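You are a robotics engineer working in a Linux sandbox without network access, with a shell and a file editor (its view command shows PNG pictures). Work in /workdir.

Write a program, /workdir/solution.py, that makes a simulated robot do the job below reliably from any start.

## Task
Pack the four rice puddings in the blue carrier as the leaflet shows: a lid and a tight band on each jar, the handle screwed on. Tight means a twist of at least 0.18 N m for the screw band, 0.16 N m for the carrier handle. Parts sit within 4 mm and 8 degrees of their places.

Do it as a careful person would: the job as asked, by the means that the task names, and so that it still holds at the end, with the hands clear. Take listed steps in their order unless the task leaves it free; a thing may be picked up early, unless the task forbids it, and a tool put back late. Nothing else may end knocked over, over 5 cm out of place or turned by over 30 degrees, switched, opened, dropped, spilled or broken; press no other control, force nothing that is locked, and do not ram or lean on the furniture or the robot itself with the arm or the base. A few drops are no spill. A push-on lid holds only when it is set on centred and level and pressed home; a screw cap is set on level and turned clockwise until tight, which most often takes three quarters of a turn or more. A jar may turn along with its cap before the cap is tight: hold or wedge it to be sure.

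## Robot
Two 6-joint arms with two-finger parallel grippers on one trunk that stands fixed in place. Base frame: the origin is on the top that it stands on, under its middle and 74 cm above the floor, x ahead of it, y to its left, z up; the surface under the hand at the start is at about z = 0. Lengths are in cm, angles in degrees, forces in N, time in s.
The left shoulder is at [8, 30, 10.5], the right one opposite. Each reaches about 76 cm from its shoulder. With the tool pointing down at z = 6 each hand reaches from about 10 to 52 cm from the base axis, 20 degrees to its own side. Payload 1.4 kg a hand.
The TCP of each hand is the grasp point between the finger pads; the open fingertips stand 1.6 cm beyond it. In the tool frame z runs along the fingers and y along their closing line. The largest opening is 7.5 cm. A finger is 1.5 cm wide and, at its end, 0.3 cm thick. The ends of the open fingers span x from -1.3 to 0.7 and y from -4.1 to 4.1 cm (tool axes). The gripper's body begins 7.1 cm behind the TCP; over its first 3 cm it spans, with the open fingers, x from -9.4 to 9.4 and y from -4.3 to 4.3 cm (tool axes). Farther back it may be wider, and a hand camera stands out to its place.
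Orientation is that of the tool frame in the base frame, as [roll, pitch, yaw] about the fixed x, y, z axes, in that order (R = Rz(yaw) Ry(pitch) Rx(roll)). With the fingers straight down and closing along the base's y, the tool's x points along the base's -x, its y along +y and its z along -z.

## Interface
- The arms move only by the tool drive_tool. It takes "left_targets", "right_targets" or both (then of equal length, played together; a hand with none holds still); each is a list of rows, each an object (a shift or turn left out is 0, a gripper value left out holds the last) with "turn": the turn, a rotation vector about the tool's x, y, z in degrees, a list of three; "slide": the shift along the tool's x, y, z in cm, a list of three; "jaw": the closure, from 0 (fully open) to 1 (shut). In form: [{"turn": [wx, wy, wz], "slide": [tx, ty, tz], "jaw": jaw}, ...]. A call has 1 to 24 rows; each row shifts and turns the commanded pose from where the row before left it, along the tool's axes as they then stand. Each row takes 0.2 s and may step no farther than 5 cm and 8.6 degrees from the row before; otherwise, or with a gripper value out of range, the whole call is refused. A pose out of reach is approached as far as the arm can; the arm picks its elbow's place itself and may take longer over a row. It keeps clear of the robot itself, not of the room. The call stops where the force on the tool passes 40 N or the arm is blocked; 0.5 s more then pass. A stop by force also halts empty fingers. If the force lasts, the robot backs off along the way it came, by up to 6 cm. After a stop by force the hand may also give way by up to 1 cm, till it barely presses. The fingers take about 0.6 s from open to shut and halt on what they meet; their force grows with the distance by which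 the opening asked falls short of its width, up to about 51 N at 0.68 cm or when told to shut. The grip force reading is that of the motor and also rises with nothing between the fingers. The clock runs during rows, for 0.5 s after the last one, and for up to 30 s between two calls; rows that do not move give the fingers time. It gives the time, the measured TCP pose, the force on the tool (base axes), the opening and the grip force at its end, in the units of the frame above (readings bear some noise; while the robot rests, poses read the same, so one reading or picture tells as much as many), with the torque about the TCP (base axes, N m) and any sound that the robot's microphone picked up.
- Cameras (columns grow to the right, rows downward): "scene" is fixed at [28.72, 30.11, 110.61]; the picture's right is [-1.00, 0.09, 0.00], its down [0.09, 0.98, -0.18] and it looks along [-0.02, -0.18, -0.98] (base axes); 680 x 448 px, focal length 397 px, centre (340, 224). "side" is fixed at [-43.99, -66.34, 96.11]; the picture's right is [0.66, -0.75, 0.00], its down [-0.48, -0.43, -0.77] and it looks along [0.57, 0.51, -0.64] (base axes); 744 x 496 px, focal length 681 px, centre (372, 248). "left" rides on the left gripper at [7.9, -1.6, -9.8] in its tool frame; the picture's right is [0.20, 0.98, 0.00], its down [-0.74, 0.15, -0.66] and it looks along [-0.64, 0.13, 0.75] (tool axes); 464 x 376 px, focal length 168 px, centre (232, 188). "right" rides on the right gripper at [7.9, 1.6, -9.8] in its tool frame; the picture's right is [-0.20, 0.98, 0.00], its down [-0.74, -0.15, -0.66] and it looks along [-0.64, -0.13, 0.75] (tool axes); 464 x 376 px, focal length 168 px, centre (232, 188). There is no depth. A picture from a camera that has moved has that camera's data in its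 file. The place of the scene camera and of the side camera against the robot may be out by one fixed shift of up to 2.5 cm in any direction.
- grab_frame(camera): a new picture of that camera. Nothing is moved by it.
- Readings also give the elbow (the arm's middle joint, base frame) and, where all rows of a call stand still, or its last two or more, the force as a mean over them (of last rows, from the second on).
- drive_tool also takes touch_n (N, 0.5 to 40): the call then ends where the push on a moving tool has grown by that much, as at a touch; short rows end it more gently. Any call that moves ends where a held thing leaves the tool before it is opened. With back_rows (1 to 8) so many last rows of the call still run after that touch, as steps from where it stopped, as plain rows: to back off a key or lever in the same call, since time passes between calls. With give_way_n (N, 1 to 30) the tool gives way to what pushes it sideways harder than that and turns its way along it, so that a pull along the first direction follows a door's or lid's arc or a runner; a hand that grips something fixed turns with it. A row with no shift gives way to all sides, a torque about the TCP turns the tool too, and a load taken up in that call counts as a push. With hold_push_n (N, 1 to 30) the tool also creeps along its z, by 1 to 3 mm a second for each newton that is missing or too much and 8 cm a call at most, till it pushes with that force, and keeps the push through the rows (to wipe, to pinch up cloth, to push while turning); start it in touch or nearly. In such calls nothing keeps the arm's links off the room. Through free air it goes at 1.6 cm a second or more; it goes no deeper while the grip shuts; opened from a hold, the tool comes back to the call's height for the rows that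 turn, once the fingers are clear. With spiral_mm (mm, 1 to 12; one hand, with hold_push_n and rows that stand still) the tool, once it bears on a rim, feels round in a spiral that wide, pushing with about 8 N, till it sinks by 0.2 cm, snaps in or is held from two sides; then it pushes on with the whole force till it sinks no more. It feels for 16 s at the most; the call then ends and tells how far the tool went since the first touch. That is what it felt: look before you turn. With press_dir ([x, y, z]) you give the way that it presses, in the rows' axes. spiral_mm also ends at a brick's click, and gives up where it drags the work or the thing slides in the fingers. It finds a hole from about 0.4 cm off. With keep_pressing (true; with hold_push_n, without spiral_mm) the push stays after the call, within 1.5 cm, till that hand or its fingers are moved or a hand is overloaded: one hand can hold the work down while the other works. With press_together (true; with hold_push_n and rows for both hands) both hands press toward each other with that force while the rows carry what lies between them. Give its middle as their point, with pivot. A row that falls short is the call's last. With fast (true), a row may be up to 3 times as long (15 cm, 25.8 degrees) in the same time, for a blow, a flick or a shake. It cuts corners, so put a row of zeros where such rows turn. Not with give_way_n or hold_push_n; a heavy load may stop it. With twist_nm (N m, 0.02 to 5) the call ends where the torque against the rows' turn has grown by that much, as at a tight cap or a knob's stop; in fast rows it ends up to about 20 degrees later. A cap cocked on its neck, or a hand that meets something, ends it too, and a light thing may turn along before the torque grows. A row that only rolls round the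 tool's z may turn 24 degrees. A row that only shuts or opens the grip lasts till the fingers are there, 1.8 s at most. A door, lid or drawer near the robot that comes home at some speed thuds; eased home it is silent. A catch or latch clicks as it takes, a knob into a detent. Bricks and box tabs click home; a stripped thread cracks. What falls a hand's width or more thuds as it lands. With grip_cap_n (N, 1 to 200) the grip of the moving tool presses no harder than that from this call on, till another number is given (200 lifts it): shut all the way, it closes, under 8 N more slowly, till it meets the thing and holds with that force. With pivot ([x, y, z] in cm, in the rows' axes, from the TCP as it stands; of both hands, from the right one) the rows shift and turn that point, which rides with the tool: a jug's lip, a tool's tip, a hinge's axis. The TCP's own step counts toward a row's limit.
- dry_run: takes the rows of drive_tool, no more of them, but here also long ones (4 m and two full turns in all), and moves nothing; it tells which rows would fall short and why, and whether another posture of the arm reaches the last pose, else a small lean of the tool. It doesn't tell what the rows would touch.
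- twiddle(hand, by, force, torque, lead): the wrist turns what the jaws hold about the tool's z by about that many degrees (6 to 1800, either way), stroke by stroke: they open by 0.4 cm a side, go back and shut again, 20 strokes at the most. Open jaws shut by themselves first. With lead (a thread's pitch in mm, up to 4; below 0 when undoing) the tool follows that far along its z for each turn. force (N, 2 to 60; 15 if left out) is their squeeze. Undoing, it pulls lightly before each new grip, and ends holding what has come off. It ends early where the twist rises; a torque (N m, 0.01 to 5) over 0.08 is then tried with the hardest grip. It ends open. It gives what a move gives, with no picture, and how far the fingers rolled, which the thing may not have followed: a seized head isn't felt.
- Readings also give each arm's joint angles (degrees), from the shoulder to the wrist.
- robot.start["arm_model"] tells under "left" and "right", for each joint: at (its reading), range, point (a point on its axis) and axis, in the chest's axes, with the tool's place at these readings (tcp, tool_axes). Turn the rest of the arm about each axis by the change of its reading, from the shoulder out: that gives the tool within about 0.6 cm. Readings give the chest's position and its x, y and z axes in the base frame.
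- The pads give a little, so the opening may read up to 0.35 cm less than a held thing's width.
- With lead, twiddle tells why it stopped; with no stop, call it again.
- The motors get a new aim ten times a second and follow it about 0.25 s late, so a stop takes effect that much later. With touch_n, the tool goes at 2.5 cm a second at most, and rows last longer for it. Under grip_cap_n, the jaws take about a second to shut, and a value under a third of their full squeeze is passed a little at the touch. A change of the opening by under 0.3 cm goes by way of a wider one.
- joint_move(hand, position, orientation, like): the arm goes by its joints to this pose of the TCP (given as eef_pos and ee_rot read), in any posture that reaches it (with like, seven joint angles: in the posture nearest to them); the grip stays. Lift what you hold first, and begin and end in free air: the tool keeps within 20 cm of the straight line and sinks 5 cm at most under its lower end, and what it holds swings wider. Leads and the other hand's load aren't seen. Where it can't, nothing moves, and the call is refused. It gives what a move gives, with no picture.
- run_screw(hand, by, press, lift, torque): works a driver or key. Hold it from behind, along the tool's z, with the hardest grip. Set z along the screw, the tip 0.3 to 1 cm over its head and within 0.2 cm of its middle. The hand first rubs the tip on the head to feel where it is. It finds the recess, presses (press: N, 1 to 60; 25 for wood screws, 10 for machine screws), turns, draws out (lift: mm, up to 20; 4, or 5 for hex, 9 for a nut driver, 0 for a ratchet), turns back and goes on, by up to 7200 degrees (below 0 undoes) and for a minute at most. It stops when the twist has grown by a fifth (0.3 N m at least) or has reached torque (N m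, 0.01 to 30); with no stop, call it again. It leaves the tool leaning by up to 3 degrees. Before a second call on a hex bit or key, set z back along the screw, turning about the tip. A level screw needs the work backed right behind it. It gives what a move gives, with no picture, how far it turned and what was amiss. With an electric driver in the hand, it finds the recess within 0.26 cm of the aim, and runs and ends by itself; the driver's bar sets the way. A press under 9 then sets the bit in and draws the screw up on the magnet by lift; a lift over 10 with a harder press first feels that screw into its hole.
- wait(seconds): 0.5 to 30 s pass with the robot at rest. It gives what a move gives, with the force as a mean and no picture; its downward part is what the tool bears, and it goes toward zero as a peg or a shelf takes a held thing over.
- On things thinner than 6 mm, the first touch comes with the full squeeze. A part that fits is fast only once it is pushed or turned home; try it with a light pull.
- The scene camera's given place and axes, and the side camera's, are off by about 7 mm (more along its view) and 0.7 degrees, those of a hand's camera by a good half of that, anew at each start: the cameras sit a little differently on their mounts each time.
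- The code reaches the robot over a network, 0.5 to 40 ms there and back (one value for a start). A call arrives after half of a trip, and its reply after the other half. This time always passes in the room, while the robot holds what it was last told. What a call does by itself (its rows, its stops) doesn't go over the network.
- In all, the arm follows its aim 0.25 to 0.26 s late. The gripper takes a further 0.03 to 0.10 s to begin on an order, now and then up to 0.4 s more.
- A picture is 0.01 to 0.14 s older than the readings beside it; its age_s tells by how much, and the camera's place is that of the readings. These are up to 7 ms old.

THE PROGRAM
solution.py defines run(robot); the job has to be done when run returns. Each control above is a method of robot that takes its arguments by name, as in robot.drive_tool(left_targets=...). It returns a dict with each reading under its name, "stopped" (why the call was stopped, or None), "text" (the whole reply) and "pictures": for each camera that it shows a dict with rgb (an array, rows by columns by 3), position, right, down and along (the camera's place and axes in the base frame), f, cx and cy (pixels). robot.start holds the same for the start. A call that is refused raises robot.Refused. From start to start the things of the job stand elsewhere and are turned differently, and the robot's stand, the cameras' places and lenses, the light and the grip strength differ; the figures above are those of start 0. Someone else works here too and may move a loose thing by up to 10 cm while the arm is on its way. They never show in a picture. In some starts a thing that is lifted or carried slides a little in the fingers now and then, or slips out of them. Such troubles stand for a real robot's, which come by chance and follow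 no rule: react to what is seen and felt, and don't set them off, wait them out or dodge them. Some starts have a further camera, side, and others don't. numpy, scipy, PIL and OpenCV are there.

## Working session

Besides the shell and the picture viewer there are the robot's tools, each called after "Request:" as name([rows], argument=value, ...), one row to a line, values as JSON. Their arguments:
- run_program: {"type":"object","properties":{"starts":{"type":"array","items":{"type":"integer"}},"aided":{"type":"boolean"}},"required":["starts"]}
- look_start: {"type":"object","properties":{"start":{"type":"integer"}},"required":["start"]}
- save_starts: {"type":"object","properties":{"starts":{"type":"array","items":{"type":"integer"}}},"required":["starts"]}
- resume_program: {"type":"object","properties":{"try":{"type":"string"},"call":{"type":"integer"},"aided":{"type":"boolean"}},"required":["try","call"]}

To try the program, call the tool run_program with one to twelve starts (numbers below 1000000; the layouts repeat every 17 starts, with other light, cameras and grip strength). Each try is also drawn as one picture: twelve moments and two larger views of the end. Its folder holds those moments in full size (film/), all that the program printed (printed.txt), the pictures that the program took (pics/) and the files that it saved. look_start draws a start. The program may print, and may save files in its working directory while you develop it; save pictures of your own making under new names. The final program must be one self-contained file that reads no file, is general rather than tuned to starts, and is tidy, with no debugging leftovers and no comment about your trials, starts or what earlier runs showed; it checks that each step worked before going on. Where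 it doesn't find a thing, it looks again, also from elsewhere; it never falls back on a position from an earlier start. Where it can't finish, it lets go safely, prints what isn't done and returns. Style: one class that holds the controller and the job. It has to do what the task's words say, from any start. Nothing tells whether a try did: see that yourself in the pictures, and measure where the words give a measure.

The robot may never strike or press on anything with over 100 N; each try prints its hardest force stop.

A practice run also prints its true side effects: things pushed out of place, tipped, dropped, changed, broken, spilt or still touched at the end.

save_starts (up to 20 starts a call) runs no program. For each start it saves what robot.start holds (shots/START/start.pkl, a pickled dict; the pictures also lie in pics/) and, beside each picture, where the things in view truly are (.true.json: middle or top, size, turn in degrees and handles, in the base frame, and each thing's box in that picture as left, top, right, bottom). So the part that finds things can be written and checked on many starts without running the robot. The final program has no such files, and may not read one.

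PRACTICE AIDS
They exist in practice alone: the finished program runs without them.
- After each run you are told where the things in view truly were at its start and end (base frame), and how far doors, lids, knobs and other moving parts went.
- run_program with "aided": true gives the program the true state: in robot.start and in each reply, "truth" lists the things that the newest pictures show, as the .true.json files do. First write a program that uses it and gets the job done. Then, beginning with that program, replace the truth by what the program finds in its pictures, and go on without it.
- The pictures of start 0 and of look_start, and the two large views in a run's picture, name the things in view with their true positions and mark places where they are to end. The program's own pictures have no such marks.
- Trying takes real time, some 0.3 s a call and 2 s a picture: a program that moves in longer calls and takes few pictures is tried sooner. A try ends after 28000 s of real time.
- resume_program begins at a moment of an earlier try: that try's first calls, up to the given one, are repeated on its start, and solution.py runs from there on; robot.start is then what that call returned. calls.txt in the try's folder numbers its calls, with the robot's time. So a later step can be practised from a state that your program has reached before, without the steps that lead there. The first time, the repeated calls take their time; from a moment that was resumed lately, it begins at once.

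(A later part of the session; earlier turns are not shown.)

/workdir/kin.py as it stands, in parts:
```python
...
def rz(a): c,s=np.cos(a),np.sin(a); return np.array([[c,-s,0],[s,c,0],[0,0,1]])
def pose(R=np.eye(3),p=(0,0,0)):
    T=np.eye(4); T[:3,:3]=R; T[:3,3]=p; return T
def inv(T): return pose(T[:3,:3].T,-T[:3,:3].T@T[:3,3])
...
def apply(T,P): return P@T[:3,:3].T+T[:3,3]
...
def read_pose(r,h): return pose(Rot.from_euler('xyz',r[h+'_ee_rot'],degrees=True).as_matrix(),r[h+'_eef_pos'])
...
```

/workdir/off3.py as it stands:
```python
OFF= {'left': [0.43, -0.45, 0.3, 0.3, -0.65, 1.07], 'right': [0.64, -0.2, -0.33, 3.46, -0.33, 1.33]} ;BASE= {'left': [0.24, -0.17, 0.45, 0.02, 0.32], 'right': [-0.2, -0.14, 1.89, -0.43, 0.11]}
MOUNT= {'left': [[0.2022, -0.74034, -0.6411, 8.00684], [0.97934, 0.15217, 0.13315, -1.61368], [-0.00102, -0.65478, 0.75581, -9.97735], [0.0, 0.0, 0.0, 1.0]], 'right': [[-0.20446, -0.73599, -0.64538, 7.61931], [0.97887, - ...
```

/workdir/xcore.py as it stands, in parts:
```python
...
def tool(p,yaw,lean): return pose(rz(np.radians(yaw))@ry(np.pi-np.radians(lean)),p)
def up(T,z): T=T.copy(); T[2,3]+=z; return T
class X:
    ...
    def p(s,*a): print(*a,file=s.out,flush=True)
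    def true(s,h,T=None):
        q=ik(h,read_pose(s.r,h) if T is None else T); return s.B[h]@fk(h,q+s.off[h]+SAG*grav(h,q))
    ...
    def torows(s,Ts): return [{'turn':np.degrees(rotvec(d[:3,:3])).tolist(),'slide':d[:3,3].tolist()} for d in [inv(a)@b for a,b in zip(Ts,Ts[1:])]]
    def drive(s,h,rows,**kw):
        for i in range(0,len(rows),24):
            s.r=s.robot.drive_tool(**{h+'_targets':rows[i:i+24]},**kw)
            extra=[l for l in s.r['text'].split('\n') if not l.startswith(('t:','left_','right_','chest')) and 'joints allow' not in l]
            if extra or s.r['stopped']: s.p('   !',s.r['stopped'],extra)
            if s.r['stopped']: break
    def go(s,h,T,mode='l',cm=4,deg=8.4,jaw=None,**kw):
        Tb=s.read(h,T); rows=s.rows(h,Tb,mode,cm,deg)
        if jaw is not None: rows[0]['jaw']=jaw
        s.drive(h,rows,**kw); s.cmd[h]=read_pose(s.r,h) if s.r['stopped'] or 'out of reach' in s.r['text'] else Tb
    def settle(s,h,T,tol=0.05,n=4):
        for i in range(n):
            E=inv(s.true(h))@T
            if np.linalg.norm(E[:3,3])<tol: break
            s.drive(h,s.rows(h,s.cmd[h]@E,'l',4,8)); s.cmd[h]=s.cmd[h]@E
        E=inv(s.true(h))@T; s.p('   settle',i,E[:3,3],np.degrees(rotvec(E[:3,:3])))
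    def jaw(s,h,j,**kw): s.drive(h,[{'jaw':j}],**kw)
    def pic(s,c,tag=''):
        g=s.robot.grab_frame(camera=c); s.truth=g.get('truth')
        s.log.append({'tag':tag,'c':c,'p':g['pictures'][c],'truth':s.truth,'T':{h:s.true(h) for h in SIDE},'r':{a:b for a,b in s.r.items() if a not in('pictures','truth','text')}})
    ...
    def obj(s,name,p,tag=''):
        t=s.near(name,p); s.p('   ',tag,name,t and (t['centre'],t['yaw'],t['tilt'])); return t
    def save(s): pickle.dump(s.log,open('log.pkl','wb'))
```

```bash
cd /workdir; cut -c1-300 runs/005_start3/log.txt; python3 -c "
import pickle,cv2,numpy as np
log=pickle.load(open('runs/005_start3/log.pkl','rb'))
L=[]
for i,e in enumerate(log):
  if e['c'] in('left','right'):
    im=e['p']['rgb'][:260,:,::-1].copy(); cv2.putText(im,str(i)+e['tag'],(5,20),0,.7,(0,255,0),2); L.append(im)
while len(L)%5: L.append(L[0]*0)
cv2.imwrite('v/a.png',cv2.resize(np.vstack([np.hstack(L[i:i+5]) for i in range(0,len(L),5)]),None,fx=.8,fy=.8,interpolation=cv2.INTER_AREA))"
```

```text
[22.07 12.07 16.83]
   settle 3 [0.02 0.02 0.02] [-0.02 -0.06  0.05]
   settle 3 [0.08 0.05 0.12] [-0.15  0.35 -0.05]
down 18.9 [ 33.85 -22.34   3.94] F [-0.5, -0.2, 10.5] M [-0.24, 0.19, -0.07] w 3.82 0.8
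shut 21.4 [ 34.17 -22.21   4.  ] F [-0.1, -0.5, 6.8] M [0.0, 0.1, -0.03] w 1.3 17.1
     pudding jar lid ([34.0, -22.1, 2.1], 53.0, 0)
     pudding jar lid ([33.3, -22.2, 10.5], 53.0, 2)
held 22.6 [ 33.58 -22.37  12.51] F [-1.9, -0.6, -2.1] M [-0.01, -0.1, -0.04] w 1.3 16.5
     pudding jar lid ([32.6, -1.9, 15.8], 83.0, 1)
show 24.4 [32.8  -2.04 17.55] F [-3.8, -4.3, -4.4] M [0.01, -0.03, 0.09] w 1.3 17.2
     pudding jar lid ([33.2, -1.0, 13.0], 110.0, 38)
   ! stopped in row 5 (right hand): the force on the tool changed by as much as was asked; the commanded pose now lies on the row's line, as far along as the tool got ["stopped in row 5 (right hand): the force on the tool changed by as much as was asked; the commanded pose now lies on the row's line
touch 30.9 [ 33.77 -22.25   4.11] F [-0.1, -0.8, 0.4] M [-0.03, 0.0, 0.03] w 1.3 16.7
   settle 3 [0.13 0.   0.06] [-0.02  0.39 -0.04]
   ! None ["right hand out of reach, approached as far as the arm can: row 1 (row 1: the arm would meet the robot's body; short by 0.9 cm and 0.0 degrees)"]
   ! None ["right hand out of reach, approached as far as the arm can: row 1 (row 1: the arm would meet the robot's body; short by 2.9 cm and 0.0 degrees)"]
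   ! None ["right hand out of reach, approached as far as the arm can: row 1 (row 1: the arm would meet the robot's body; short by 3.0 cm and 0.0 degrees)"]
   ! None ["right hand out of reach, approached as far as the arm can: row 1 (row 1: the arm would meet the robot's body; short by 3.0 cm and 0.0 degrees)"]
   ! None ["right hand out of reach, approached as far as the arm can: row 1 (row 1: the arm would meet the robot's body; short by 3.0 cm and 0.0 degrees)"]
   settle 3 [ 0.83 -0.01  2.9 ] [-0.03  0.2  -0.04]
down 41.8 [ 24.74 -26.49   5.92] F [1.2, -0.1, 0.6] M [0.01, -0.01, -0.01] w 7.5 0.2
shut 46.9 [ 24.78 -26.48   5.89] F [0.3, 0.4, -0.4] M [-0.01, 0.03, 0.02] w 0.0 0.0
     screw band ([24.7, -26.5, 1.8], 86.0, 0)
     screw band ([24.7, -26.5, 1.8], 86.0, 0)
held 48.5 [ 23.83 -26.87  23.63] F [1.4, -2.6, -0.6] M [0.04, 0.0, 0.06] w 0.0 0.0
   ! None ['right hand out of reach, approached as far as the arm can: row 1 (row 1: joint 4 at its end (1 is at the shoulder); short by 1.2 cm and 1.0 degrees)']
     screw band ([24.7, -26.5, 1.8], 86.0, 0)
show 49.3 [ 25.33 -25.54  24.65] F [-0.4, 0.3, -2.6] M [-0.01, 0.03, -0.07] w 0.0 0.1
     screw band ([24.7, -26.5, 1.8], 86.0, 0)
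   ! None ["right hand out of reach, approached as far as the arm can: row 3 (row 3: the arm would meet the robot's body; short by 1.8 cm and 0.0 degrees)"]
   ! None ["right hand out of reach, approached as far as the arm can: row 6 (row 6: the arm would meet the robot's body; short by 0.3 cm and 0.0 degrees)"]
touch 56.5 [ 24.72 -26.57   5.9 ] F [0.5, -0.1, 1.9] M [0.0, 0.02, 0.02] w 0.0 0.2
   settle 3 [-0.01  0.08  0.02] [ 0.01  0.06 -0.23]
   settle 3 [ 0.01 -0.05 -0.05] [ 0.11 -0.03  0.06]
shut 81.2 [28.65 43.84  5.66] F [0.3, 0.5, 0.1] M [-0.03, 0.01, -0.01] w 5.18 22.3
     pudding jar ([28.7, 43.8, 12.9], -26.0, 1)
held 82.4 [28.64 43.87 14.21] F [-2.9, -1.5, -5.6] M [0.07, -0.07, -0.01] w 5.18 22.3
     pudding jar ([30.7, 7.3, 15.1], -125.0, 1)
     pudding jar ([32.3, 7.4, 15.3], -167.0, 2)
```

View /workdir/v/a.png

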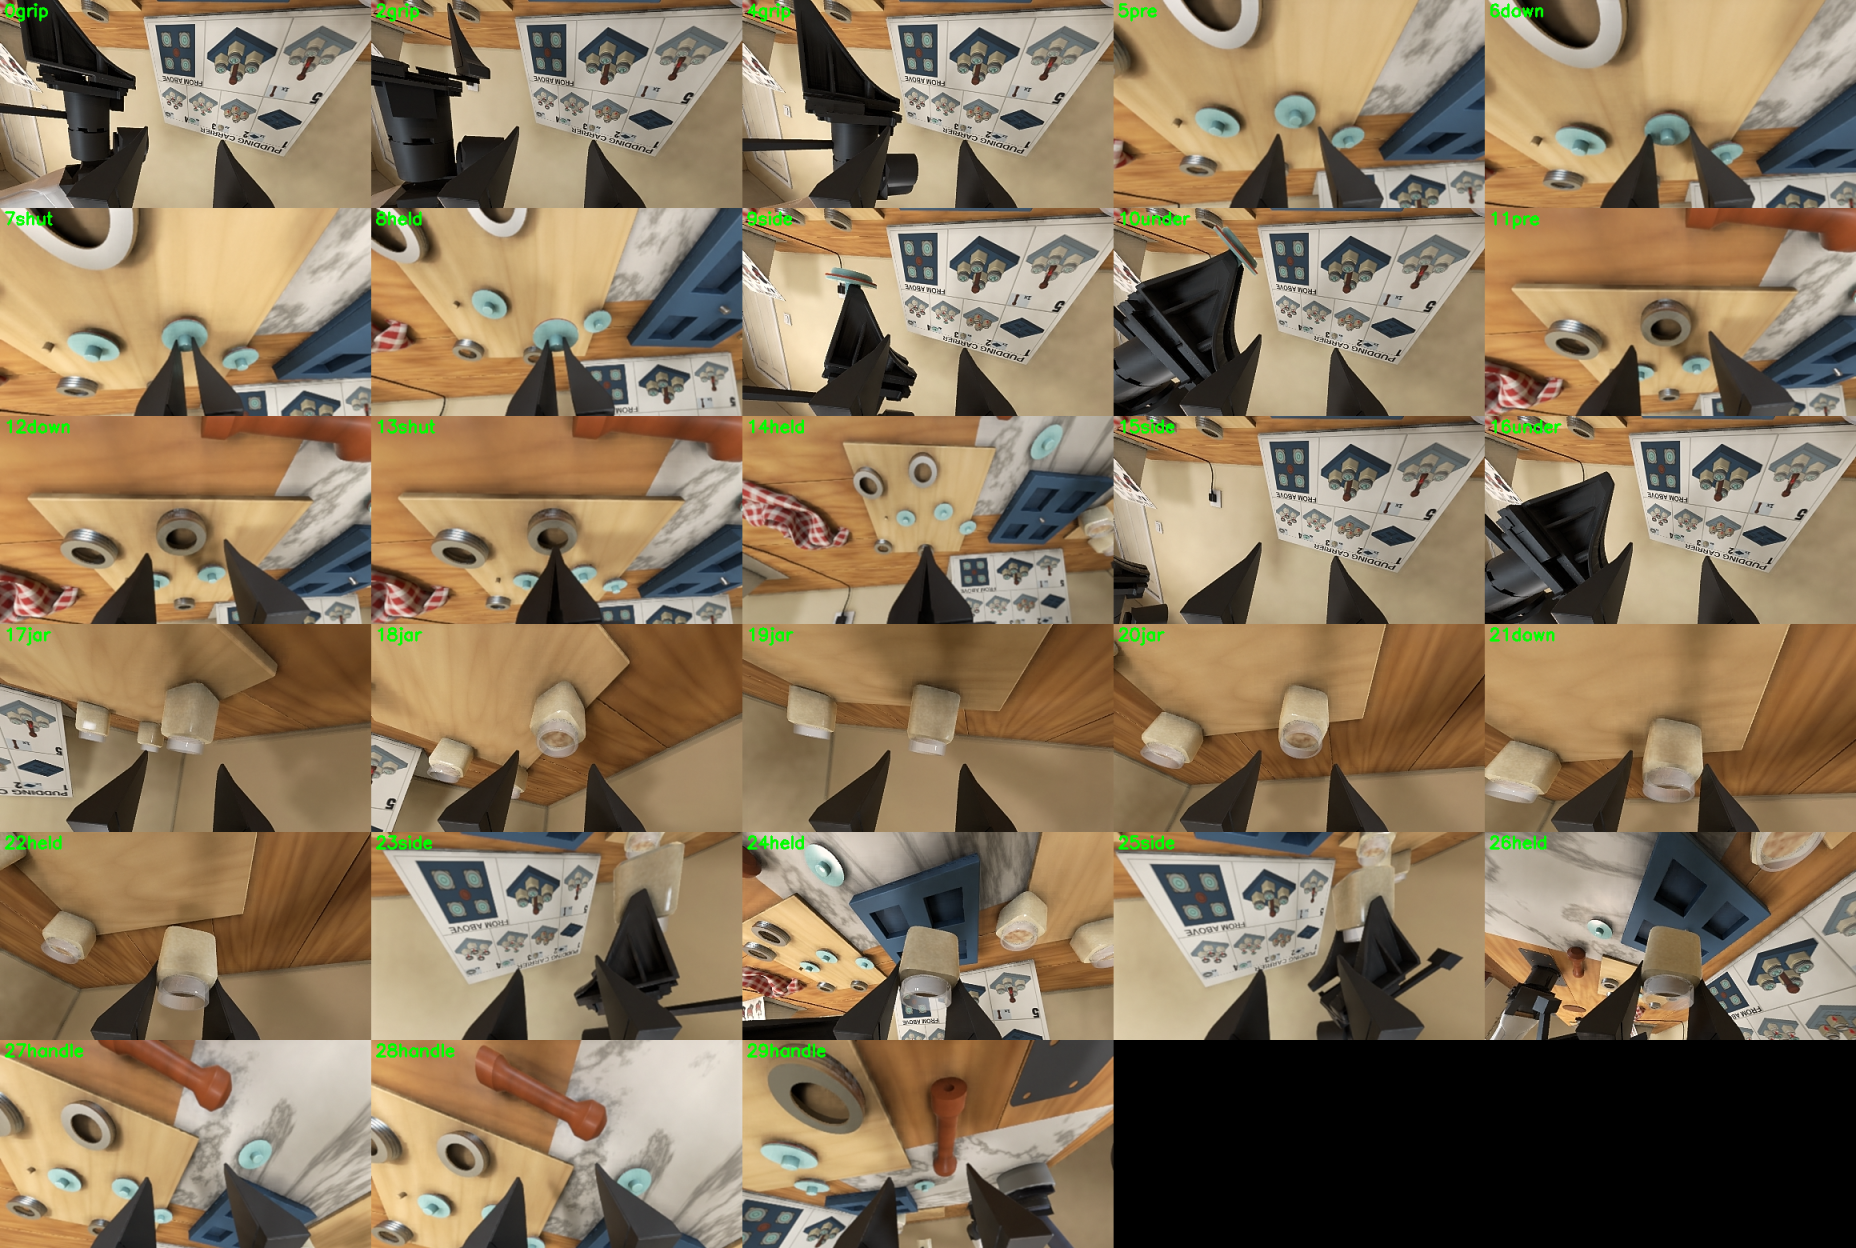

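```bash
cd /workdir; cat > rect.py <<'E'
from kin import *
from off3 import *
import pickle,cv2
log=pickle.load(open('runs/005_start3/log.pkl','rb'))
def cam(e): return e['T'][e['c']]@np.array(MOUNT[e['c']])
def rect(e,o,u,v,ur,vr,k):
    U,V=np.meshgrid(np.arange(ur[0]*k,ur[1]*k)/k,np.arange(vr[1]*k,vr[0]*k,-1)/k)
    X=apply(inv(cam(e)),np.array(o)+U[...,None]*u+V[...,None]*v); x=(X[...,:2]/X[...,2:]*167.7+(231.5,187.5)).astype(np.float32)
    im=cv2.remap(e['p']['rgb'][...,::-1],x[...,0],x[...,1],cv2.INTER_CUBIC); im=(255*(im/255)**.7).astype(np.uint8); g=im.copy()
    st=1 if k>30 else 2
    for a in range(int(ur[0]),int(ur[1])+1):
        if a%st==0: c=int((a-ur[0])*k); cv2.line(g,(c,0),(c,9999),(0,255,0),1); cv2.putText(im,str(a),(c,12),0,.4,(255,0,0))
    for a in range(int(vr[0]),int(vr[1])+1):
        if a%st==0: c=int((vr[1]-a)*k); cv2.line(g,(0,c),(9999,c),(0,255,0),1); cv2.putText(im,str(a),(0,c),0,.4,(255,0,0))
    return cv2.addWeighted(im,.75,g,.25,0)
def face(e,o,ax,ur,vr,k):
    ax=np.array(ax,float); u=np.cross(np.array(o)-cam(e)[:3,3],ax); return rect(e,o,u/np.linalg.norm(u),ax,ur,vr,k)
Z=[0,0,1]
A=[face(log[i],(28.7,43.8,1),Z,(-4,4),(-1,8),55) for i in(17,19)]+[face(log[23],(30.7,7.3,11.8),Z,(-4,4),(-1,8),55),np.vstack([face(log[9],(32.6,-1.9,14.7),Z,(-3,3),(-.25,2.5),90)[:248],face(log[12],(26.3,-37.1,1),Z,(-3,3),(-.5,2.25),90)[:247]])]
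a=np.radians(175); t=np.radians(87); ax=np.array([np.sin(a)*np.sin(t),-np.cos(a)*np.sin(t),np.cos(t)])
B=[face(log[28],np.array((16.3,-18.6,1.65))-6.1*ax,ax,(-2.5,2.5),(-1,13),42)]
for i,u,y in((0,0,0),(2,1,0),(4,0,0)):
    T=log[i]['T']['right']; B.append(rect(log[i],T[:3,3]-(4.4*T[:3,0] if u else 0),T[:3,u],-T[:3,2],(-15,10) if not u else (-10,10),(-3,25),21))
A=np.hstack(A);B=np.hstack(B); B=np.pad(B,((0,0),(0,A.shape[1]-B.shape[1]),(0,0)))
cv2.imwrite('v/a.png',np.vstack([A,B]))
E
python3 rect.py
```

```text
(no output)
```

View /workdir/v/a.png

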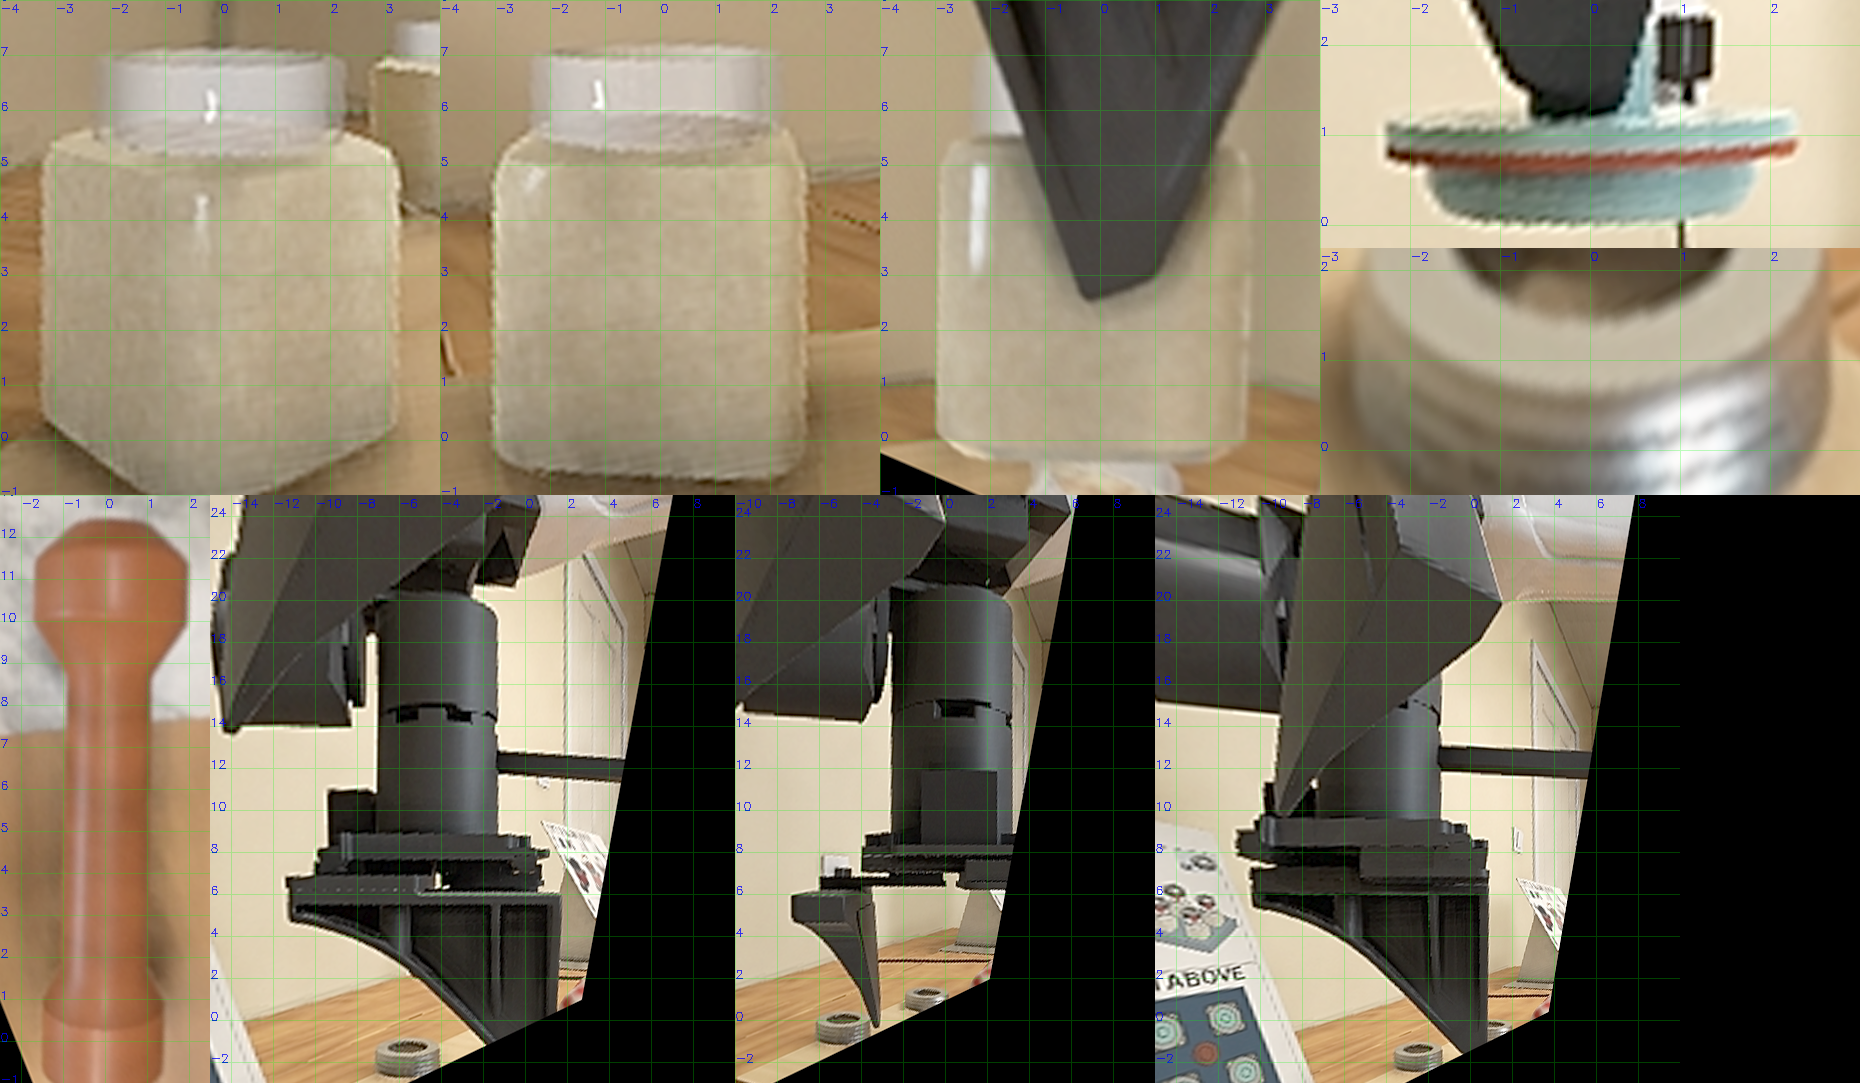

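```bash
cd /workdir
cat > exp3.py <<'E'
def run(robot):
    x=X(robot,OFF)
    try: body(x)
    finally: x.save()
def body(x):
    h='left'; J='pudding jar'; P=np.array([31.55,-.52])
    T=tool((28.7,43.8,5.6),-26,20); x.go(h,up(T,10),'j'); x.go(h,T,cm=2); x.settle(h,T); x.jaw(h,1,grip_cap_n=40); x.st(h,'shut'); x.go(h,up(T,10)); x.pic(h,'held'); x.obj(J,(28.7,43.8)); x.st(h,'held')
    G=tool((*P,4.6+3),-7,20); x.go(h,up(G,8),'j'); x.go(h,up(G,.6)); x.settle(h,up(G,.6)); x.pic(h,'over'); t=x.obj(J,P); G[:2,3]+=P-t['centre'][:2]
    for d in((0,0),(.2,0),(0,.2),(-.35,0),(0,-.35),(0,0)):
        H=G.copy(); H[:2,3]+=d; x.go(h,up(H,.6)); x.settle(h,up(H,.6)); x.pic(h); x.obj(J,P,d)
        x.go(h,up(H,-1),cm=.3); x.st(h,'in'); x.pic(h); x.obj(J,P)
        if x.true(h)[2,3]>G[2,3]-.5:
            pd=(x.cmd[h][:3,:3].T@[0,0,-1]).tolist()
            x.go(h,up(H,0)); x.drive(h,[{}]*2,hold_push_n=8,spiral_mm=5,press_dir=pd); x.cmd[h]=read_pose(x.r,h); x.st(h,'spiral'); x.pic(h); x.obj(J,P)
    x.go(h,up(G,-3),cm=.3,touch_n=8); x.st(h,'bottom'); x.pic(h); x.obj(J,P); x.jaw(h,0.1); x.go(h,up(G,7)); x.pic(h); t=x.obj(J,P); top=t['foot_top_z'][1]
    x.go(h,tool((30,30,18),0,20),'j')
    h='right'; N='pudding jar lid'; p=(33.8,-22.3)
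    T=tool((*p,4.05),10,15); x.go(h,up(T,9),'j',jaw=.6); x.go(h,up(T,1)); x.settle(h,up(T,1)); x.drive(h,x.torows([up(T,1),T])); x.cmd[h]=x.cmd[h]@inv(up(T,1))@T; x.jaw(h,1,grip_cap_n=20); x.st(h,'shut'); x.go(h,up(T,9))
    G=tool((*P,top-.6+3.05),50,15); x.go(h,up(G,3),'j'); x.settle(h,up(G,1.2)); x.pic(h,'over'); t=x.obj(N,P); G[:2,3]+=P-t['centre'][:2]; x.settle(h,up(G,1.2))
    x.go(h,up(G,-1),cm=.3,touch_n=8); x.st(h,'lid down'); x.pic(h); x.obj(N,P); x.jaw(h,.6); x.go(h,up(G,4)); x.pic(h,'lid on'); x.obj(N,P)
    N='screw band'; p=(47.8,-27)
    T=tool((*p,3.0),10,15); x.go(h,up(T,9),'j',jaw=0); x.go(h,T); x.settle(h,T); x.jaw(h,1,grip_cap_n=30); x.st(h,'shut'); x.go(h,up(T,9))
    G=tool((*P,top+2.0),100,15); x.go(h,up(G,4),'j'); x.settle(h,up(G,1)); x.pic(h,'over'); t=x.obj(N,P); G[:2,3]+=P-t['centre'][:2]; x.settle(h,up(G,1)); x.pic(h,'over'); t=x.obj(N,P)
    x.p('CALLMARK',x.r['t'])
    def rel(D,n,**kw):
        Ts=[D(i/n)@x.cmd[h] for i in range(n+1)]; x.drive(h,x.torows(Ts),**kw); x.cmd[h]=read_pose(x.r,h) if x.r['stopped'] or 'out of reach' in x.r['text'] else Ts[-1]
    for k in range(7):
        rel(lambda a:pose(p=(0,0,-.3*a)),1); x.st(h,'band down'); x.pic(h); x.obj(N,P)
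        if x.r[h+'_contact_force'][2]>9: break
    def turn(deg,**kw):
        c=x.cmd[h][:3,3].copy(); rel(lambda a:pose(p=c)@pose(rz(np.radians(deg*a)))@pose(p=-c),int(abs(deg)/7)+1,**kw)
    for k in range(6):
        for j in range(3):
            turn(-33,twist_nm=0.25); x.st(h,'turn'); x.pic(h); x.obj(N,P)
            if x.r['stopped']: break
        x.obj('jar carrier',P); x.obj(J,P)
        if x.r['stopped']: break
        x.jaw(h,.12); turn(99); x.jaw(h,1)
    for j in range(5):
        turn(-3); x.st(h,'more'); x.pic(h); x.obj(N,P); x.obj('jar carrier',P)
E
sed -i "s/s.p('   !',s.r\['stopped'\],extra)/s.p('   !',extra)/" xcore.py
cat kin.py off3.py xcore.py exp3.py > solution.py
```

```text
(no output)
```

Request:
run_program(starts=[3], aided=true)

```text
start 3: the program ran to its end; ended at 155 s after 159 calls; force stops 0; side effects: pud lid is still touched; picture: runs/006_start3/film.png
truly, at the start (base frame, cm): jar carrier middle [36.7, 3.5, 2.0], turned -97.0 degrees; pudding jar middle [47.2, 31.4, 4.3], turned -89.0 degrees; pudding jar lid middle [39.0, -15.0, 2.1], turned -167.0 degrees; pudding jar middle [28.7, 43.8, 4.3], turned -26.0 degrees; pudding jar lid middle [33.8, -22.3, 2.1], turned 54.0 degrees; pudding jar middle [38.3, 18.7, 4.1], turned 39.0 degrees; pudding jar lid middle [34.6, -31.3, 2.1], turned 69.0 degrees; pudding jar middle [48.6, 43.1, 4.3], turned -42.0 degrees; pudding jar lid middle [21.9, -4.8, 1.1], turned -179.0 degrees; screw band middle [47.8, -27.0, 1.8], turned -171.0 degrees; screw band middle [44.5, -40.0, 1.8], turned 111.0 degrees; screw band middle [26.3, -37.1, 1.8], turned 122.0 degrees; screw band middle [24.7, -26.5, 1.8], turned 86.0 degrees; carrier handle middle [16.3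, -18.6, 1.6], turned 175.0 degrees; pudding board middle [34.3, 33.3, 0.5], turned -94.0 degrees; lid board middle [35.1, -27.3, 1.0], turned -94.0 degrees
truly, at the end (base frame, cm): jar carrier middle [36.7, 3.5, 2.0], turned -97.0 degrees; pudding jar middle [47.2, 31.4, 4.3], turned -89.0 degrees; pudding jar lid middle [38.9, -15.0, 2.1], turned -167.0 degrees; pudding jar middle [32.2, -0.6, 5.0], turned -10.0 degrees; pudding jar lid middle [33.5, -1.2, 9.3], turned 109.0 degrees; pudding jar middle [38.3, 18.7, 4.1], turned 39.0 degrees; pudding jar lid middle [34.6, -31.3, 2.1], turned 69.0 degrees; pudding jar middle [48.6, 43.1, 4.3], turned -42.0 degrees; pudding jar lid middle [21.9, -4.8, 1.1], turned -179.0 degrees; screw band middle [25.5, -1.8, 2.7], turned 95.0 degrees; screw band middle [44.5, -40.0, 1.8], turned 111.0 degrees; screw band middle [26.3, -37.1, 1.8], turned 122.0 degrees; screw band middle [24.7, -26.5, 1.8], turned 86.0 degrees; carrier handle middle [16.3, -18.6, 1.6], turned 175.0 degrees; pudding board middle [34.3, 33.3, 0.5], turned -94.0 degrees; lid board middle [35.1, -27.2, 1.0], turned -94.0 degrees
```

```bash
cd /workdir; grep -v settle runs/006_start3/log.txt | cut -c1-330 | tr -s ' '
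```

```text
shut 8.5 [28.72 43.71 5.63] F [-1.2, 0.2, -0.1] M [-0.01, -0.04, 0.02] w 5.18 33.2
 pudding jar ([28.6, 43.7, 13.7], -26.0, 1)
held 9.6 [28.73 43.68 15. ] F [-1.7, -1.7, -5.0] M [0.02, -0.1, 0.02] w 5.18 32.7
 pudding jar ([31.4, -0.6, 7.1], -8.0, 1)
 (0, 0) pudding jar ([31.5, -0.7, 7.2], -7.0, 0)
in 23.1 [31.64 -0.45 6.54] F [1.6, -2.5, -0.8] M [0.0, 0.02, -0.01] w 5.18 33.7
 pudding jar ([31.5, -0.5, 5.4], -7.0, 1)
 (0.2, 0) pudding jar ([31.7, -0.6, 7.0], -7.0, 1)
in 29.2 [31.67 -0.35 6.45] F [0.1, 0.4, -1.7] M [0.02, 0.04, 0.04] w 5.18 33.5
 pudding jar ([31.5, -0.5, 5.3], -7.0, 1)
 (0, 0.2) pudding jar ([31.5, -0.3, 7.0], -8.0, 0)
in 34.3 [31.64 -0.3 6.78] F [0.9, -1.7, 0.9] M [0.07, 0.05, -0.04] w 5.18 33.2
 pudding jar ([31.5, -0.4, 5.6], -7.0, 0)
 (-0.35, 0) pudding jar ([31.2, -0.6, 7.0], -7.0, 0)
in 40.2 [31.26 -0.45 7.23] F [0.9, -1.5, 6.1] M [0.02, 0.22, -0.01] w 5.18 33.2
 pudding jar ([31.1, -0.5, 6.1], -7.0, 0)
 ! ['the left tool went since the first touch: [0.11, 0.02, -0.21]']
spiral 58.3 [31.17 -0.43 6.89] F [-0.4, 2.2, 9.0] M [0.21, 0.25, -0.02] w 5.18 33.9
 pudding jar ([31.2, -0.5, 6.0], -8.0, 4)
 (0, -0.35) pudding jar ([31.5, -0.8, 7.1], -8.0, 6)
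in 66.1 [31.27 -0.53 6.73] F [-0.2, 2.6, 10.2] M [-0.11, 0.26, 0.04] w 5.18 32.9
 pudding jar ([31.2, -0.6, 5.8], -8.0, 7)
 (0, 0) pudding jar ([31.5, -0.5, 7.3], -8.0, 6)
in 74.0 [31.31 -0.27 6.72] F [-0.1, 0.4, 9.6] M [-0.01, 0.34, -0.04] w 5.18 33.3
 pudding jar ([31.2, -0.3, 5.8], -8.0, 7)
 ! ["stopped in row 5 (left hand): the force on the tool changed by as much as was asked; the commanded pose now lies on the row's line, as far along as the tool got"]
bottom 75.6 [32.16 -0.57 5.7 ] F [0.3, 0.0, 0.0] M [-0.01, -0.03, 0.03] w 5.17 33.4
 pudding jar ([32.0, -0.6, 5.0], -7.0, 23)
 pudding jar ([32.0, -0.6, 5.0], -7.0, 23)
shut 88.1 [ 33.91 -22.26 4.11] F [-0.2, -0.7, 1.0] M [0.0, 0.04, -0.05] w 1.3 16.1
 pudding jar lid ([31.5, -0.3, 10.8], 93.0, 0)
 ! ["stopped in row 7 (right hand): the force on the tool changed by as much as was asked; the commanded pose now lies on the row's line, as far along as the tool got"]
lid down 98.9 [31.55 -0.72 11.79] F [-0.6, -1.0, -0.4] M [-0.02, -0.03, 0.01] w 1.3 16.0
 pudding jar lid ([31.5, -0.5, 10.0], 93.0, 0)
 pudding jar lid ([33.6, -0.8, 8.4], 94.0, 23)
shut 108.8 [ 47.76 -26.8 3. ] F [2.6, 0.2, 0.8] M [0.0, 0.06, -0.04] w 5.24 26.5
 screw band ([31.2, -0.2, 10.8], -81.0, 1)
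 screw band ([31.6, -0.4, 10.8], -81.0, 1)
CALLMARK 118.6
band down 119.4 [31.94 -0.82 11.68] F [1.4, 0.8, 1.4] M [-0.02, 0.06, 0.0] w 5.24 26.0
 screw band ([31.7, -0.4, 10.6], -81.0, 1)
band down 120.2 [31.88 -0.82 11.42] F [3.6, 3.5, 4.0] M [-0.08, 0.04, -0.02] w 5.24 26.2
 screw band ([31.7, -0.4, 10.3], -81.0, 1)
band down 121.0 [32.02 -0.84 11.36] F [3.3, 4.7, 4.3] M [-0.03, 0.03, 0.04] w 5.24 26.3
 screw band ([31.8, -0.4, 10.2], -81.0, 1)
band down 121.8 [32.31 -0.83 11.25] F [1.6, 2.0, 4.0] M [-0.05, -0.02, -0.02] w 5.24 26.1
 screw band ([32.1, -0.5, 10.2], -81.0, 2)
band down 122.5 [32.55 -0.84 11.14] F [0.9, 1.3, 4.3] M [-0.05, -0.02, -0.05] w 5.24 26.5
 screw band ([32.4, -0.5, 10.1], -81.0, 3)
band down 123.3 [32.63 -0.83 11.05] F [-1.0, -0.3, 4.5] M [-0.02, -0.05, -0.02] w 5.24 25.8
 screw band ([32.5, -0.5, 10.0], -81.0, 3)
band down 124.0 [32.85 -0.83 10.93] F [0.5, 0.3, 4.8] M [-0.11, -0.05, -0.09] w 5.24 26.1
 screw band ([32.8, -0.5, 9.9], -81.0, 4)
turn 125.6 [32.71 -0.58 10.68] F [-2.4, -1.9, -0.6] M [0.03, -0.07, 0.07] w 5.24 26.0
 screw band ([32.8, -0.3, 9.6], -114.0, 4)
turn 127.2 [32.5 -0.72 10.08] F [-1.8, -3.5, -1.3] M [0.06, 0.0, 0.09] w 5.24 26.7
 screw band ([32.8, -0.6, 9.0], -147.0, 5)
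turn 128.7 [32.5 -0.52 10.07] F [-1.0, -3.3, -0.9] M [0.07, -0.01, 0.05] w 5.24 25.6
 screw band ([32.8, -0.5, 9.0], -180.0, 6)
 jar carrier ([36.7, 3.5, 2.0], -97.0, 0)
 pudding jar ([32.0, -0.6, 5.0], -7.0, 23)
turn 136.3 [32.45 -0.69 9.76] F [2.0, 2.3, 1.7] M [-0.01, 0.02, 0.09] w 5.14 26.7
 screw band ([32.2, -1.2, 9.2], -159.0, 13)
turn 137.8 [32.43 -0.59 10.12] F [-2.1, -4.3, -2.2] M [0.07, 0.01, 0.04] w 5.14 26.9
 screw band ([31.9, -0.9, 9.6], 169.0, 14)
turn 139.4 [32.59 -0.37 10.18] F [4.9, 5.7, 3.4] M [0.02, 0.05, 0.09] w 5.14 26.5
 screw band ([31.9, -0.3, 9.6], 135.0, 16)
 jar carrier ([36.7, 3.5, 2.0], -97.0, 0)
 pudding jar ([32.0, -0.6, 5.0], -8.0, 23)
 ! ['stopped in row 4 (right hand): the torque grew by the amount asked; the commanded pose is now the measured one']
turn 151.4 [32.8 -0.24 10.81] F [0.6, -1.4, 0.3] M [0.0, -0.03, -0.02] w 2.95 26.2
 screw band ([25.5, -1.8, 2.7], 95.0, 61)
 jar carrier ([36.7, 3.5, 2.0], -97.0, 0)
 pudding jar ([32.2, -0.6, 5.0], -10.0, 21)
more 152.3 [32.92 -0.33 10.84] F [4.4, 5.8, 1.8] M [-0.05, 0.0, 0.07] w 2.95 26.2
 screw band ([25.5, -1.8, 2.7], 95.0, 61)
 jar carrier ([36.7, 3.5, 2.0], -97.0, 0)
more 153.1 [32.88 -0.34 10.82] F [0.3, -0.8, -0.3] M [0.03, 0.02, 0.08] w 2.95 25.6
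 screw band ([25.5, -1.8, 2.7], 95.0, 61)
 jar carrier ([36.7, 3.5, 2.0], -97.0, 0)
more 153.8 [32.91 -0.36 10.82] F [-1.4, -2.1, -2.0] M [0.03, -0.02, 0.04] w 2.95 25.7
 screw band ([25.5, -1.8, 2.7], 95.0, 61)
 jar carrier ([36.7, 3.5, 2.0], -97.0, 0)
more 154.6 [32.95 -0.37 10.84] F [-0.1, -0.5, -1.3] M [-0.03, -0.01, 0.07] w 2.94 25.9
 screw band ([25.5, -1.8, 2.7], 95.0, 61)
 jar carrier ([36.7, 3.5, 2.0], -97.0, 0)
more 155.4 [32.99 -0.34 10.88] F [-0.8, -1.9, -2.0] M [-0.03, -0.02, 0.08] w 2.94 25.5
 screw band ([25.5, -1.8, 2.7], 95.0, 61)
 jar carrier ([36.7, 3.5, 2.0], -97.0, 0)
```

```bash
cd /workdir
sed -i "s/for d in((0,0),(.2,0),(0,.2),(-.35,0),(0,-.35),(0,0)):/for d in((0,0),):/" exp3.py; cat kin.py off3.py xcore.py exp3.py > solution.py
```

```text
(no output)
```

Request:
run_program(starts=[3], aided=true)

```text
start 3: the program ran to its end; ended at 131 s after 143 calls; force stops 0; side effects: pud band is still touched; picture: runs/007_start3/film.png
truly, at the start (base frame, cm): jar carrier middle [36.7, 3.5, 2.0], turned -97.0 degrees; pudding jar middle [47.2, 31.4, 4.3], turned -89.0 degrees; pudding jar lid middle [39.0, -15.0, 2.1], turned -167.0 degrees; pudding jar middle [28.7, 43.8, 4.3], turned -26.0 degrees; pudding jar lid middle [33.8, -22.3, 2.1], turned 54.0 degrees; pudding jar middle [38.3, 18.7, 4.1], turned 39.0 degrees; pudding jar lid middle [34.6, -31.3, 2.1], turned 69.0 degrees; pudding jar middle [48.6, 43.1, 4.3], turned -42.0 degrees; pudding jar lid middle [21.9, -4.8, 1.1], turned -179.0 degrees; screw band middle [47.8, -27.0, 1.8], turned -171.0 degrees; screw band middle [44.5, -40.0, 1.8], turned 111.0 degrees; screw band middle [26.3, -37.1, 1.8], turned 122.0 degrees; screw band middle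 [24.7, -26.5, 1.8], turned 86.0 degrees; carrier handle middle [16.3, -18.6, 1.6], turned 175.0 degrees; pudding board middle [34.3, 33.3, 0.5], turned -94.0 degrees; lid board middle [35.1, -27.3, 1.0], turned -94.0 degrees
truly, at the end (base frame, cm): jar carrier middle [36.6, 3.0, 2.0], turned -107.0 degrees; pudding jar middle [47.2, 31.4, 4.3], turned -89.0 degrees; pudding jar lid middle [39.0, -15.0, 2.1], turned -167.0 degrees; pudding jar middle [30.9, 0.0, 4.4], turned -19.0 degrees; pudding jar lid middle [30.9, 0.0, 8.2], turned 79.0 degrees; pudding jar middle [38.3, 18.7, 4.1], turned 39.0 degrees; pudding jar lid middle [34.6, -31.3, 2.1], turned 69.0 degrees; pudding jar middle [48.6, 43.1, 4.3], turned -42.0 degrees; pudding jar lid middle [21.9, -4.8, 1.1], turned -179.0 degrees; screw band middle [30.9, 0.1, 7.5], turned 65.0 degrees; screw band middle [44.5, -40.0, 1.8], turned 111.0 degrees; screw band middle [26.3, -37.1, 1.8], turned 122.0 degrees; screw band middle [24.7, -26.5, 1.8], turned 86.0 degrees; carrier handle middle [16.3, -18.6, 1.6], turned 175.0 degrees; pudding board middle [34.3, 33.3, 0.5], turned -94.0 degrees; lid board middle [35.1, -27.3, 1.0], turned -94.0 degrees
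```

```bash
cd /workdir; cat > lg.sh <<'E'
grep -v settle runs/$1*/log.txt | cut -c1-200 | tr -s ' ' | sed 's/pudding //; s/screw //; s/, / /g' | awk '/^ /{printf "%s",$0;next}{printf "\n%s",$0}'
E
sh lg.sh 007
```

```text
shut 8.5 [28.75 43.87 5.64] F [-0.8 -0.2 0.6] M [0.0 -0.04 0.0] w 5.19 33.0 jar ([28.6 43.7 13.6] -26.0 1)
held 9.6 [28.7 43.76 14.96] F [-0.9 0.1 -4.5] M [0.04 -0.1 0.05] w 5.19 33.6 jar ([31.3 -0.7 7.0] -7.0 0) (0 0) jar ([31.5 -0.4 7.0] -7.0 0)
in 21.6 [31.68 -0.36 6.34] F [-0.2 0.1 -2.7] M [-0.04 -0.08 -0.03] w 5.19 32.9 jar ([31.5 -0.5 5.2] -7.0 1) ! ["stopped in row 7 (left hand): the force on the tool changed by as much as was asked; the commanded pose now lies on the row's line as far along as the tool got"]
bottom 23.6 [31.7 -0.3 5.48] F [0.6 -1.4 0.3] M [0.0 0.04 0.04] w 5.19 33.8 jar ([31.5 -0.4 4.3] -7.0 0) jar ([31.5 -0.4 4.3] -7.0 0)
shut 36.1 [ 33.84 -22.28 4.08] F [0.4 -0.1 0.6] M [0.01 -0.02 -0.01] w 1.29 16.4 jar lid ([31.5 -0.1 9.2] 94.0 0) ! ["stopped in row 6 (right hand): the force on the tool changed by as much as was asked; the commanded pose now lies on the row's line as far along as the tool got"]
lid down 47.0 [31.55 -1.12 10.52] F [0.6 -0.6 -0.4] M [0.0 0.04 -0.01] w 1.29 17.3 jar lid ([31.5 -0.8 8.7] 94.0 0) jar lid ([31.6 -0.7 8.5] 96.0 12)
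shut 56.1 [ 47.62 -27.11 2.99] F [3.8 0.6 0.9] M [-0.07 0.04 0.01] w 5.21 26.9 band ([31.4 -0.1 9.5] -81.0 1) band ([31.4 -0.4 9.5] -81.0 1)
CALLMARK 64.4
band down 65.2 [31.68 -1.02 10.53] F [3.4 5.5 3.2] M [-0.1 0.06 -0.05] w 5.21 27.4 band ([31.4 -0.5 9.4] -81.0 1)
band down 66.0 [31.65 -1.03 10.48] F [3.3 2.9 4.9] M [-0.12 0.09 -0.01] w 5.21 26.7 band ([31.4 -0.6 9.4] -81.0 1)
band down 66.7 [31.63 -0.98 10.43] F [3.9 3.2 5.5] M [-0.18 0.14 -0.02] w 5.21 26.9 band ([31.4 -0.5 9.3] -81.0 2)
band down 67.5 [31.59 -0.87 10.19] F [3.5 3.3 4.9] M [-0.1 0.12 -0.03] w 5.21 27.1 band ([31.4 -0.4 9.1] -81.0 9)
band down 68.2 [31.61 -0.87 10.14] F [2.0 0.9 7.2] M [-0.15 0.1 -0.01] w 5.21 27.3 band ([31.4 -0.4 9.1] -81.0 9)
band down 69.0 [31.6 -0.79 9.92] F [1.9 2.9 7.3] M [-0.19 0.14 -0.02] w 5.21 27.3 band ([31.4 -0.4 8.9] -81.0 15)
band down 69.8 [31.59 -0.75 9.86] F [1.3 0.7 5.9] M [0.06 0.08 -0.01] w 5.21 26.9 band ([31.4 -0.3 8.9] -81.0 14)
turn 71.5 [31.68 -0.78 9.3 ] F [3.6 3.7 3.8] M [-0.04 0.04 0.07] w 5.21 27.2 band ([31.6 -0.3 8.3] -114.0 11)
turn 73.2 [31.55 -0.53 9.26] F [1.0 2.8 3.0] M [0.02 0.03 0.11] w 5.21 26.4 band ([31.8 -0.3 8.3] -147.0 11)
turn 74.7 [31.69 -0.5 9.21] F [-1.4 -2.2 0.4] M [0.01 0.01 0.04] w 5.21 26.9 band ([31.8 -0.4 8.3] -180.0 11) jar carrier ([36.7 3.5 2.0] -97.0 0) jar ([31.5 -0.4 4.3] -7.0 0)
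turn 82.3 [31.44 -1.01 8.7 ] F [4.2 5.4 3.8] M [0.03 0.13 0.1] w 5.12 26.1 band ([31.5 -0.4 7.9] 144.0 1)
turn 83.8 [31.2 -0.65 8.68] F [-2.6 -3.4 -0.3] M [0.21 0.14 0.12] w 5.12 25.9 band ([31.5 -0.2 8.0] 112.0 3)
turn 85.4 [31.32 -0.29 8.68] F [-2.5 -1.9 -0.3] M [0.17 0.08 0.1] w 5.12 25.7 band ([31.7 -0.1 7.9] 79.0 4) jar carrier ([36.7 3.5 2.0] -97.0 0) jar ([31.6 -0.4 4.5] -9.0 4)
turn 92.9 [31.42 -0.89 8.73] F [3.1 2.7 2.1] M [0.04 0.19 0.11] w 5.2 27.4 band ([31.5 -0.5 7.8] 47.0 1)
turn 94.4 [31.39 -0.73 8.72] F [0.8 -0.1 0.6] M [0.15 0.1 0.12] w 5.2 27.0 band ([31.4 -0.3 7.8] 15.0 2)
turn 96.0 [31.45 -0.39 8.75] F [-0.6 1.5 -0.4] M [0.19 0.09 0.09] w 5.19 27.2 band ([31.5 -0.2 7.8] -18.0 4) jar carrier ([36.7 3.5 2.0] -97.0 0) jar ([31.6 -0.4 4.5] -9.0 3)
turn 103.3 [31.48 -0.8 8.64] F [-0.3 0.7 -0.6] M [0.04 0.12 0.09] w 5.24 27.1 band ([31.5 -0.5 7.7] -50.0 1)
turn 104.9 [31.36 -0.61 8.66] F [-1.6 -1.2 -0.7] M [0.13 0.06 0.07] w 5.24 27.5 band ([31.5 -0.3 7.7] -83.0 2)
turn 106.5 [31.33 -0.23 8.71] F [-3.8 -5.5 0.6] M [0.18 0.05 0.13] w 5.24 27.0 band ([31.5 -0.2 7.7] -116.0 4) jar carrier ([36.7 3.5 2.0] -97.0 0) jar ([31.6 -0.4 4.5] -9.0 4)
turn 113.8 [31.47 -0.81 8.68] F [1.9 0.6 1.3] M [0.12 0.18 0.07] w 5.22 27.2 band ([31.5 -0.5 7.6] -148.0 1)
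turn 115.4 [31.3 -0.6 8.7] F [1.5 0.8 0.6] M [0.17 0.09 0.09] w 5.22 26.9 band ([31.5 -0.3 7.6] 179.0 2)
turn 117.0 [31.32 -0.26 8.7 ] F [1.3 1.0 0.4] M [0.16 0.12 0.1] w 5.22 27.2 band ([31.6 -0.2 7.6] 146.0 3) jar carrier ([36.7 3.5 2.0] -97.0 0) jar ([31.6 -0.4 4.5] -9.0 3)
turn 124.4 [31.45 -0.87 8.71] F [2.9 3.5 1.9] M [0.04 0.11 0.12] w 5.1 26.0 band ([31.6 -0.4 7.5] 113.0 1)
turn 126.0 [31.34 -0.61 8.71] F [-2.1 -2.8 0.1] M [0.18 0.05 0.22] w 5.1 26.3 band ([31.6 -0.3 7.5] 81.0 2) ! ['stopped in row 3 (right hand): the torque grew by the amount asked; the commanded pose is now the measured one']
turn 127.0 [31.04 -0.43 8.73] F [-3.0 -3.6 -0.5] M [0.14 -0.01 -0.1] w 5.1 26.7 band ([31.3 -0.2 7.5] 76.0 2) jar carrier ([36.7 3.3 2.0] -100.0 0) jar ([31.4 -0.3 4.4] -8.0 2)
more 127.8 [30.97 -0.48 8.72] F [-1.0 -3.6 -0.2] M [0.07 0.01 0.16] w 5.1 26.5 band ([31.3 -0.3 7.5] 73.0 2) jar carrier ([36.7 3.3 2.0] -100.0 0)
more 128.6 [31.04 -0.46 8.71] F [-0.7 -2.9 -1.8] M [0.19 0.0 0.3] w 5.1 26.3 band ([31.3 -0.2 7.5] 72.0 2) jar carrier ([36.7 3.3 2.0] -100.0 0)
more 129.3 [31.05 -0.47 8.75] F [2.6 3.2 0.9] M [0.12 -0.03 0.43] w 5.1 26.1 band ([31.2 -0.2 7.5] 70.0 2) jar carrier ([36.7 3.2 2.0] -102.0 0)
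more 130.1 [30.89 -0.4 8.75] F [-1.3 -2.4 0.4] M [0.11 -0.06 0.52] w 5.1 26.8 band ([31.1 -0.1 7.5] 67.0 2) jar carrier ([36.7 3.1 2.0] -104.0 0)
more 130.8 [30.74 -0.22 8.73] F [1.7 4.4 0.9] M [0.07 0.07 0.34] w 5.1 26.3 band ([30.9 0.1 7.5] 65.0 2) jar carrier ([36.6 3.0 2.0] -107.0 0)
```

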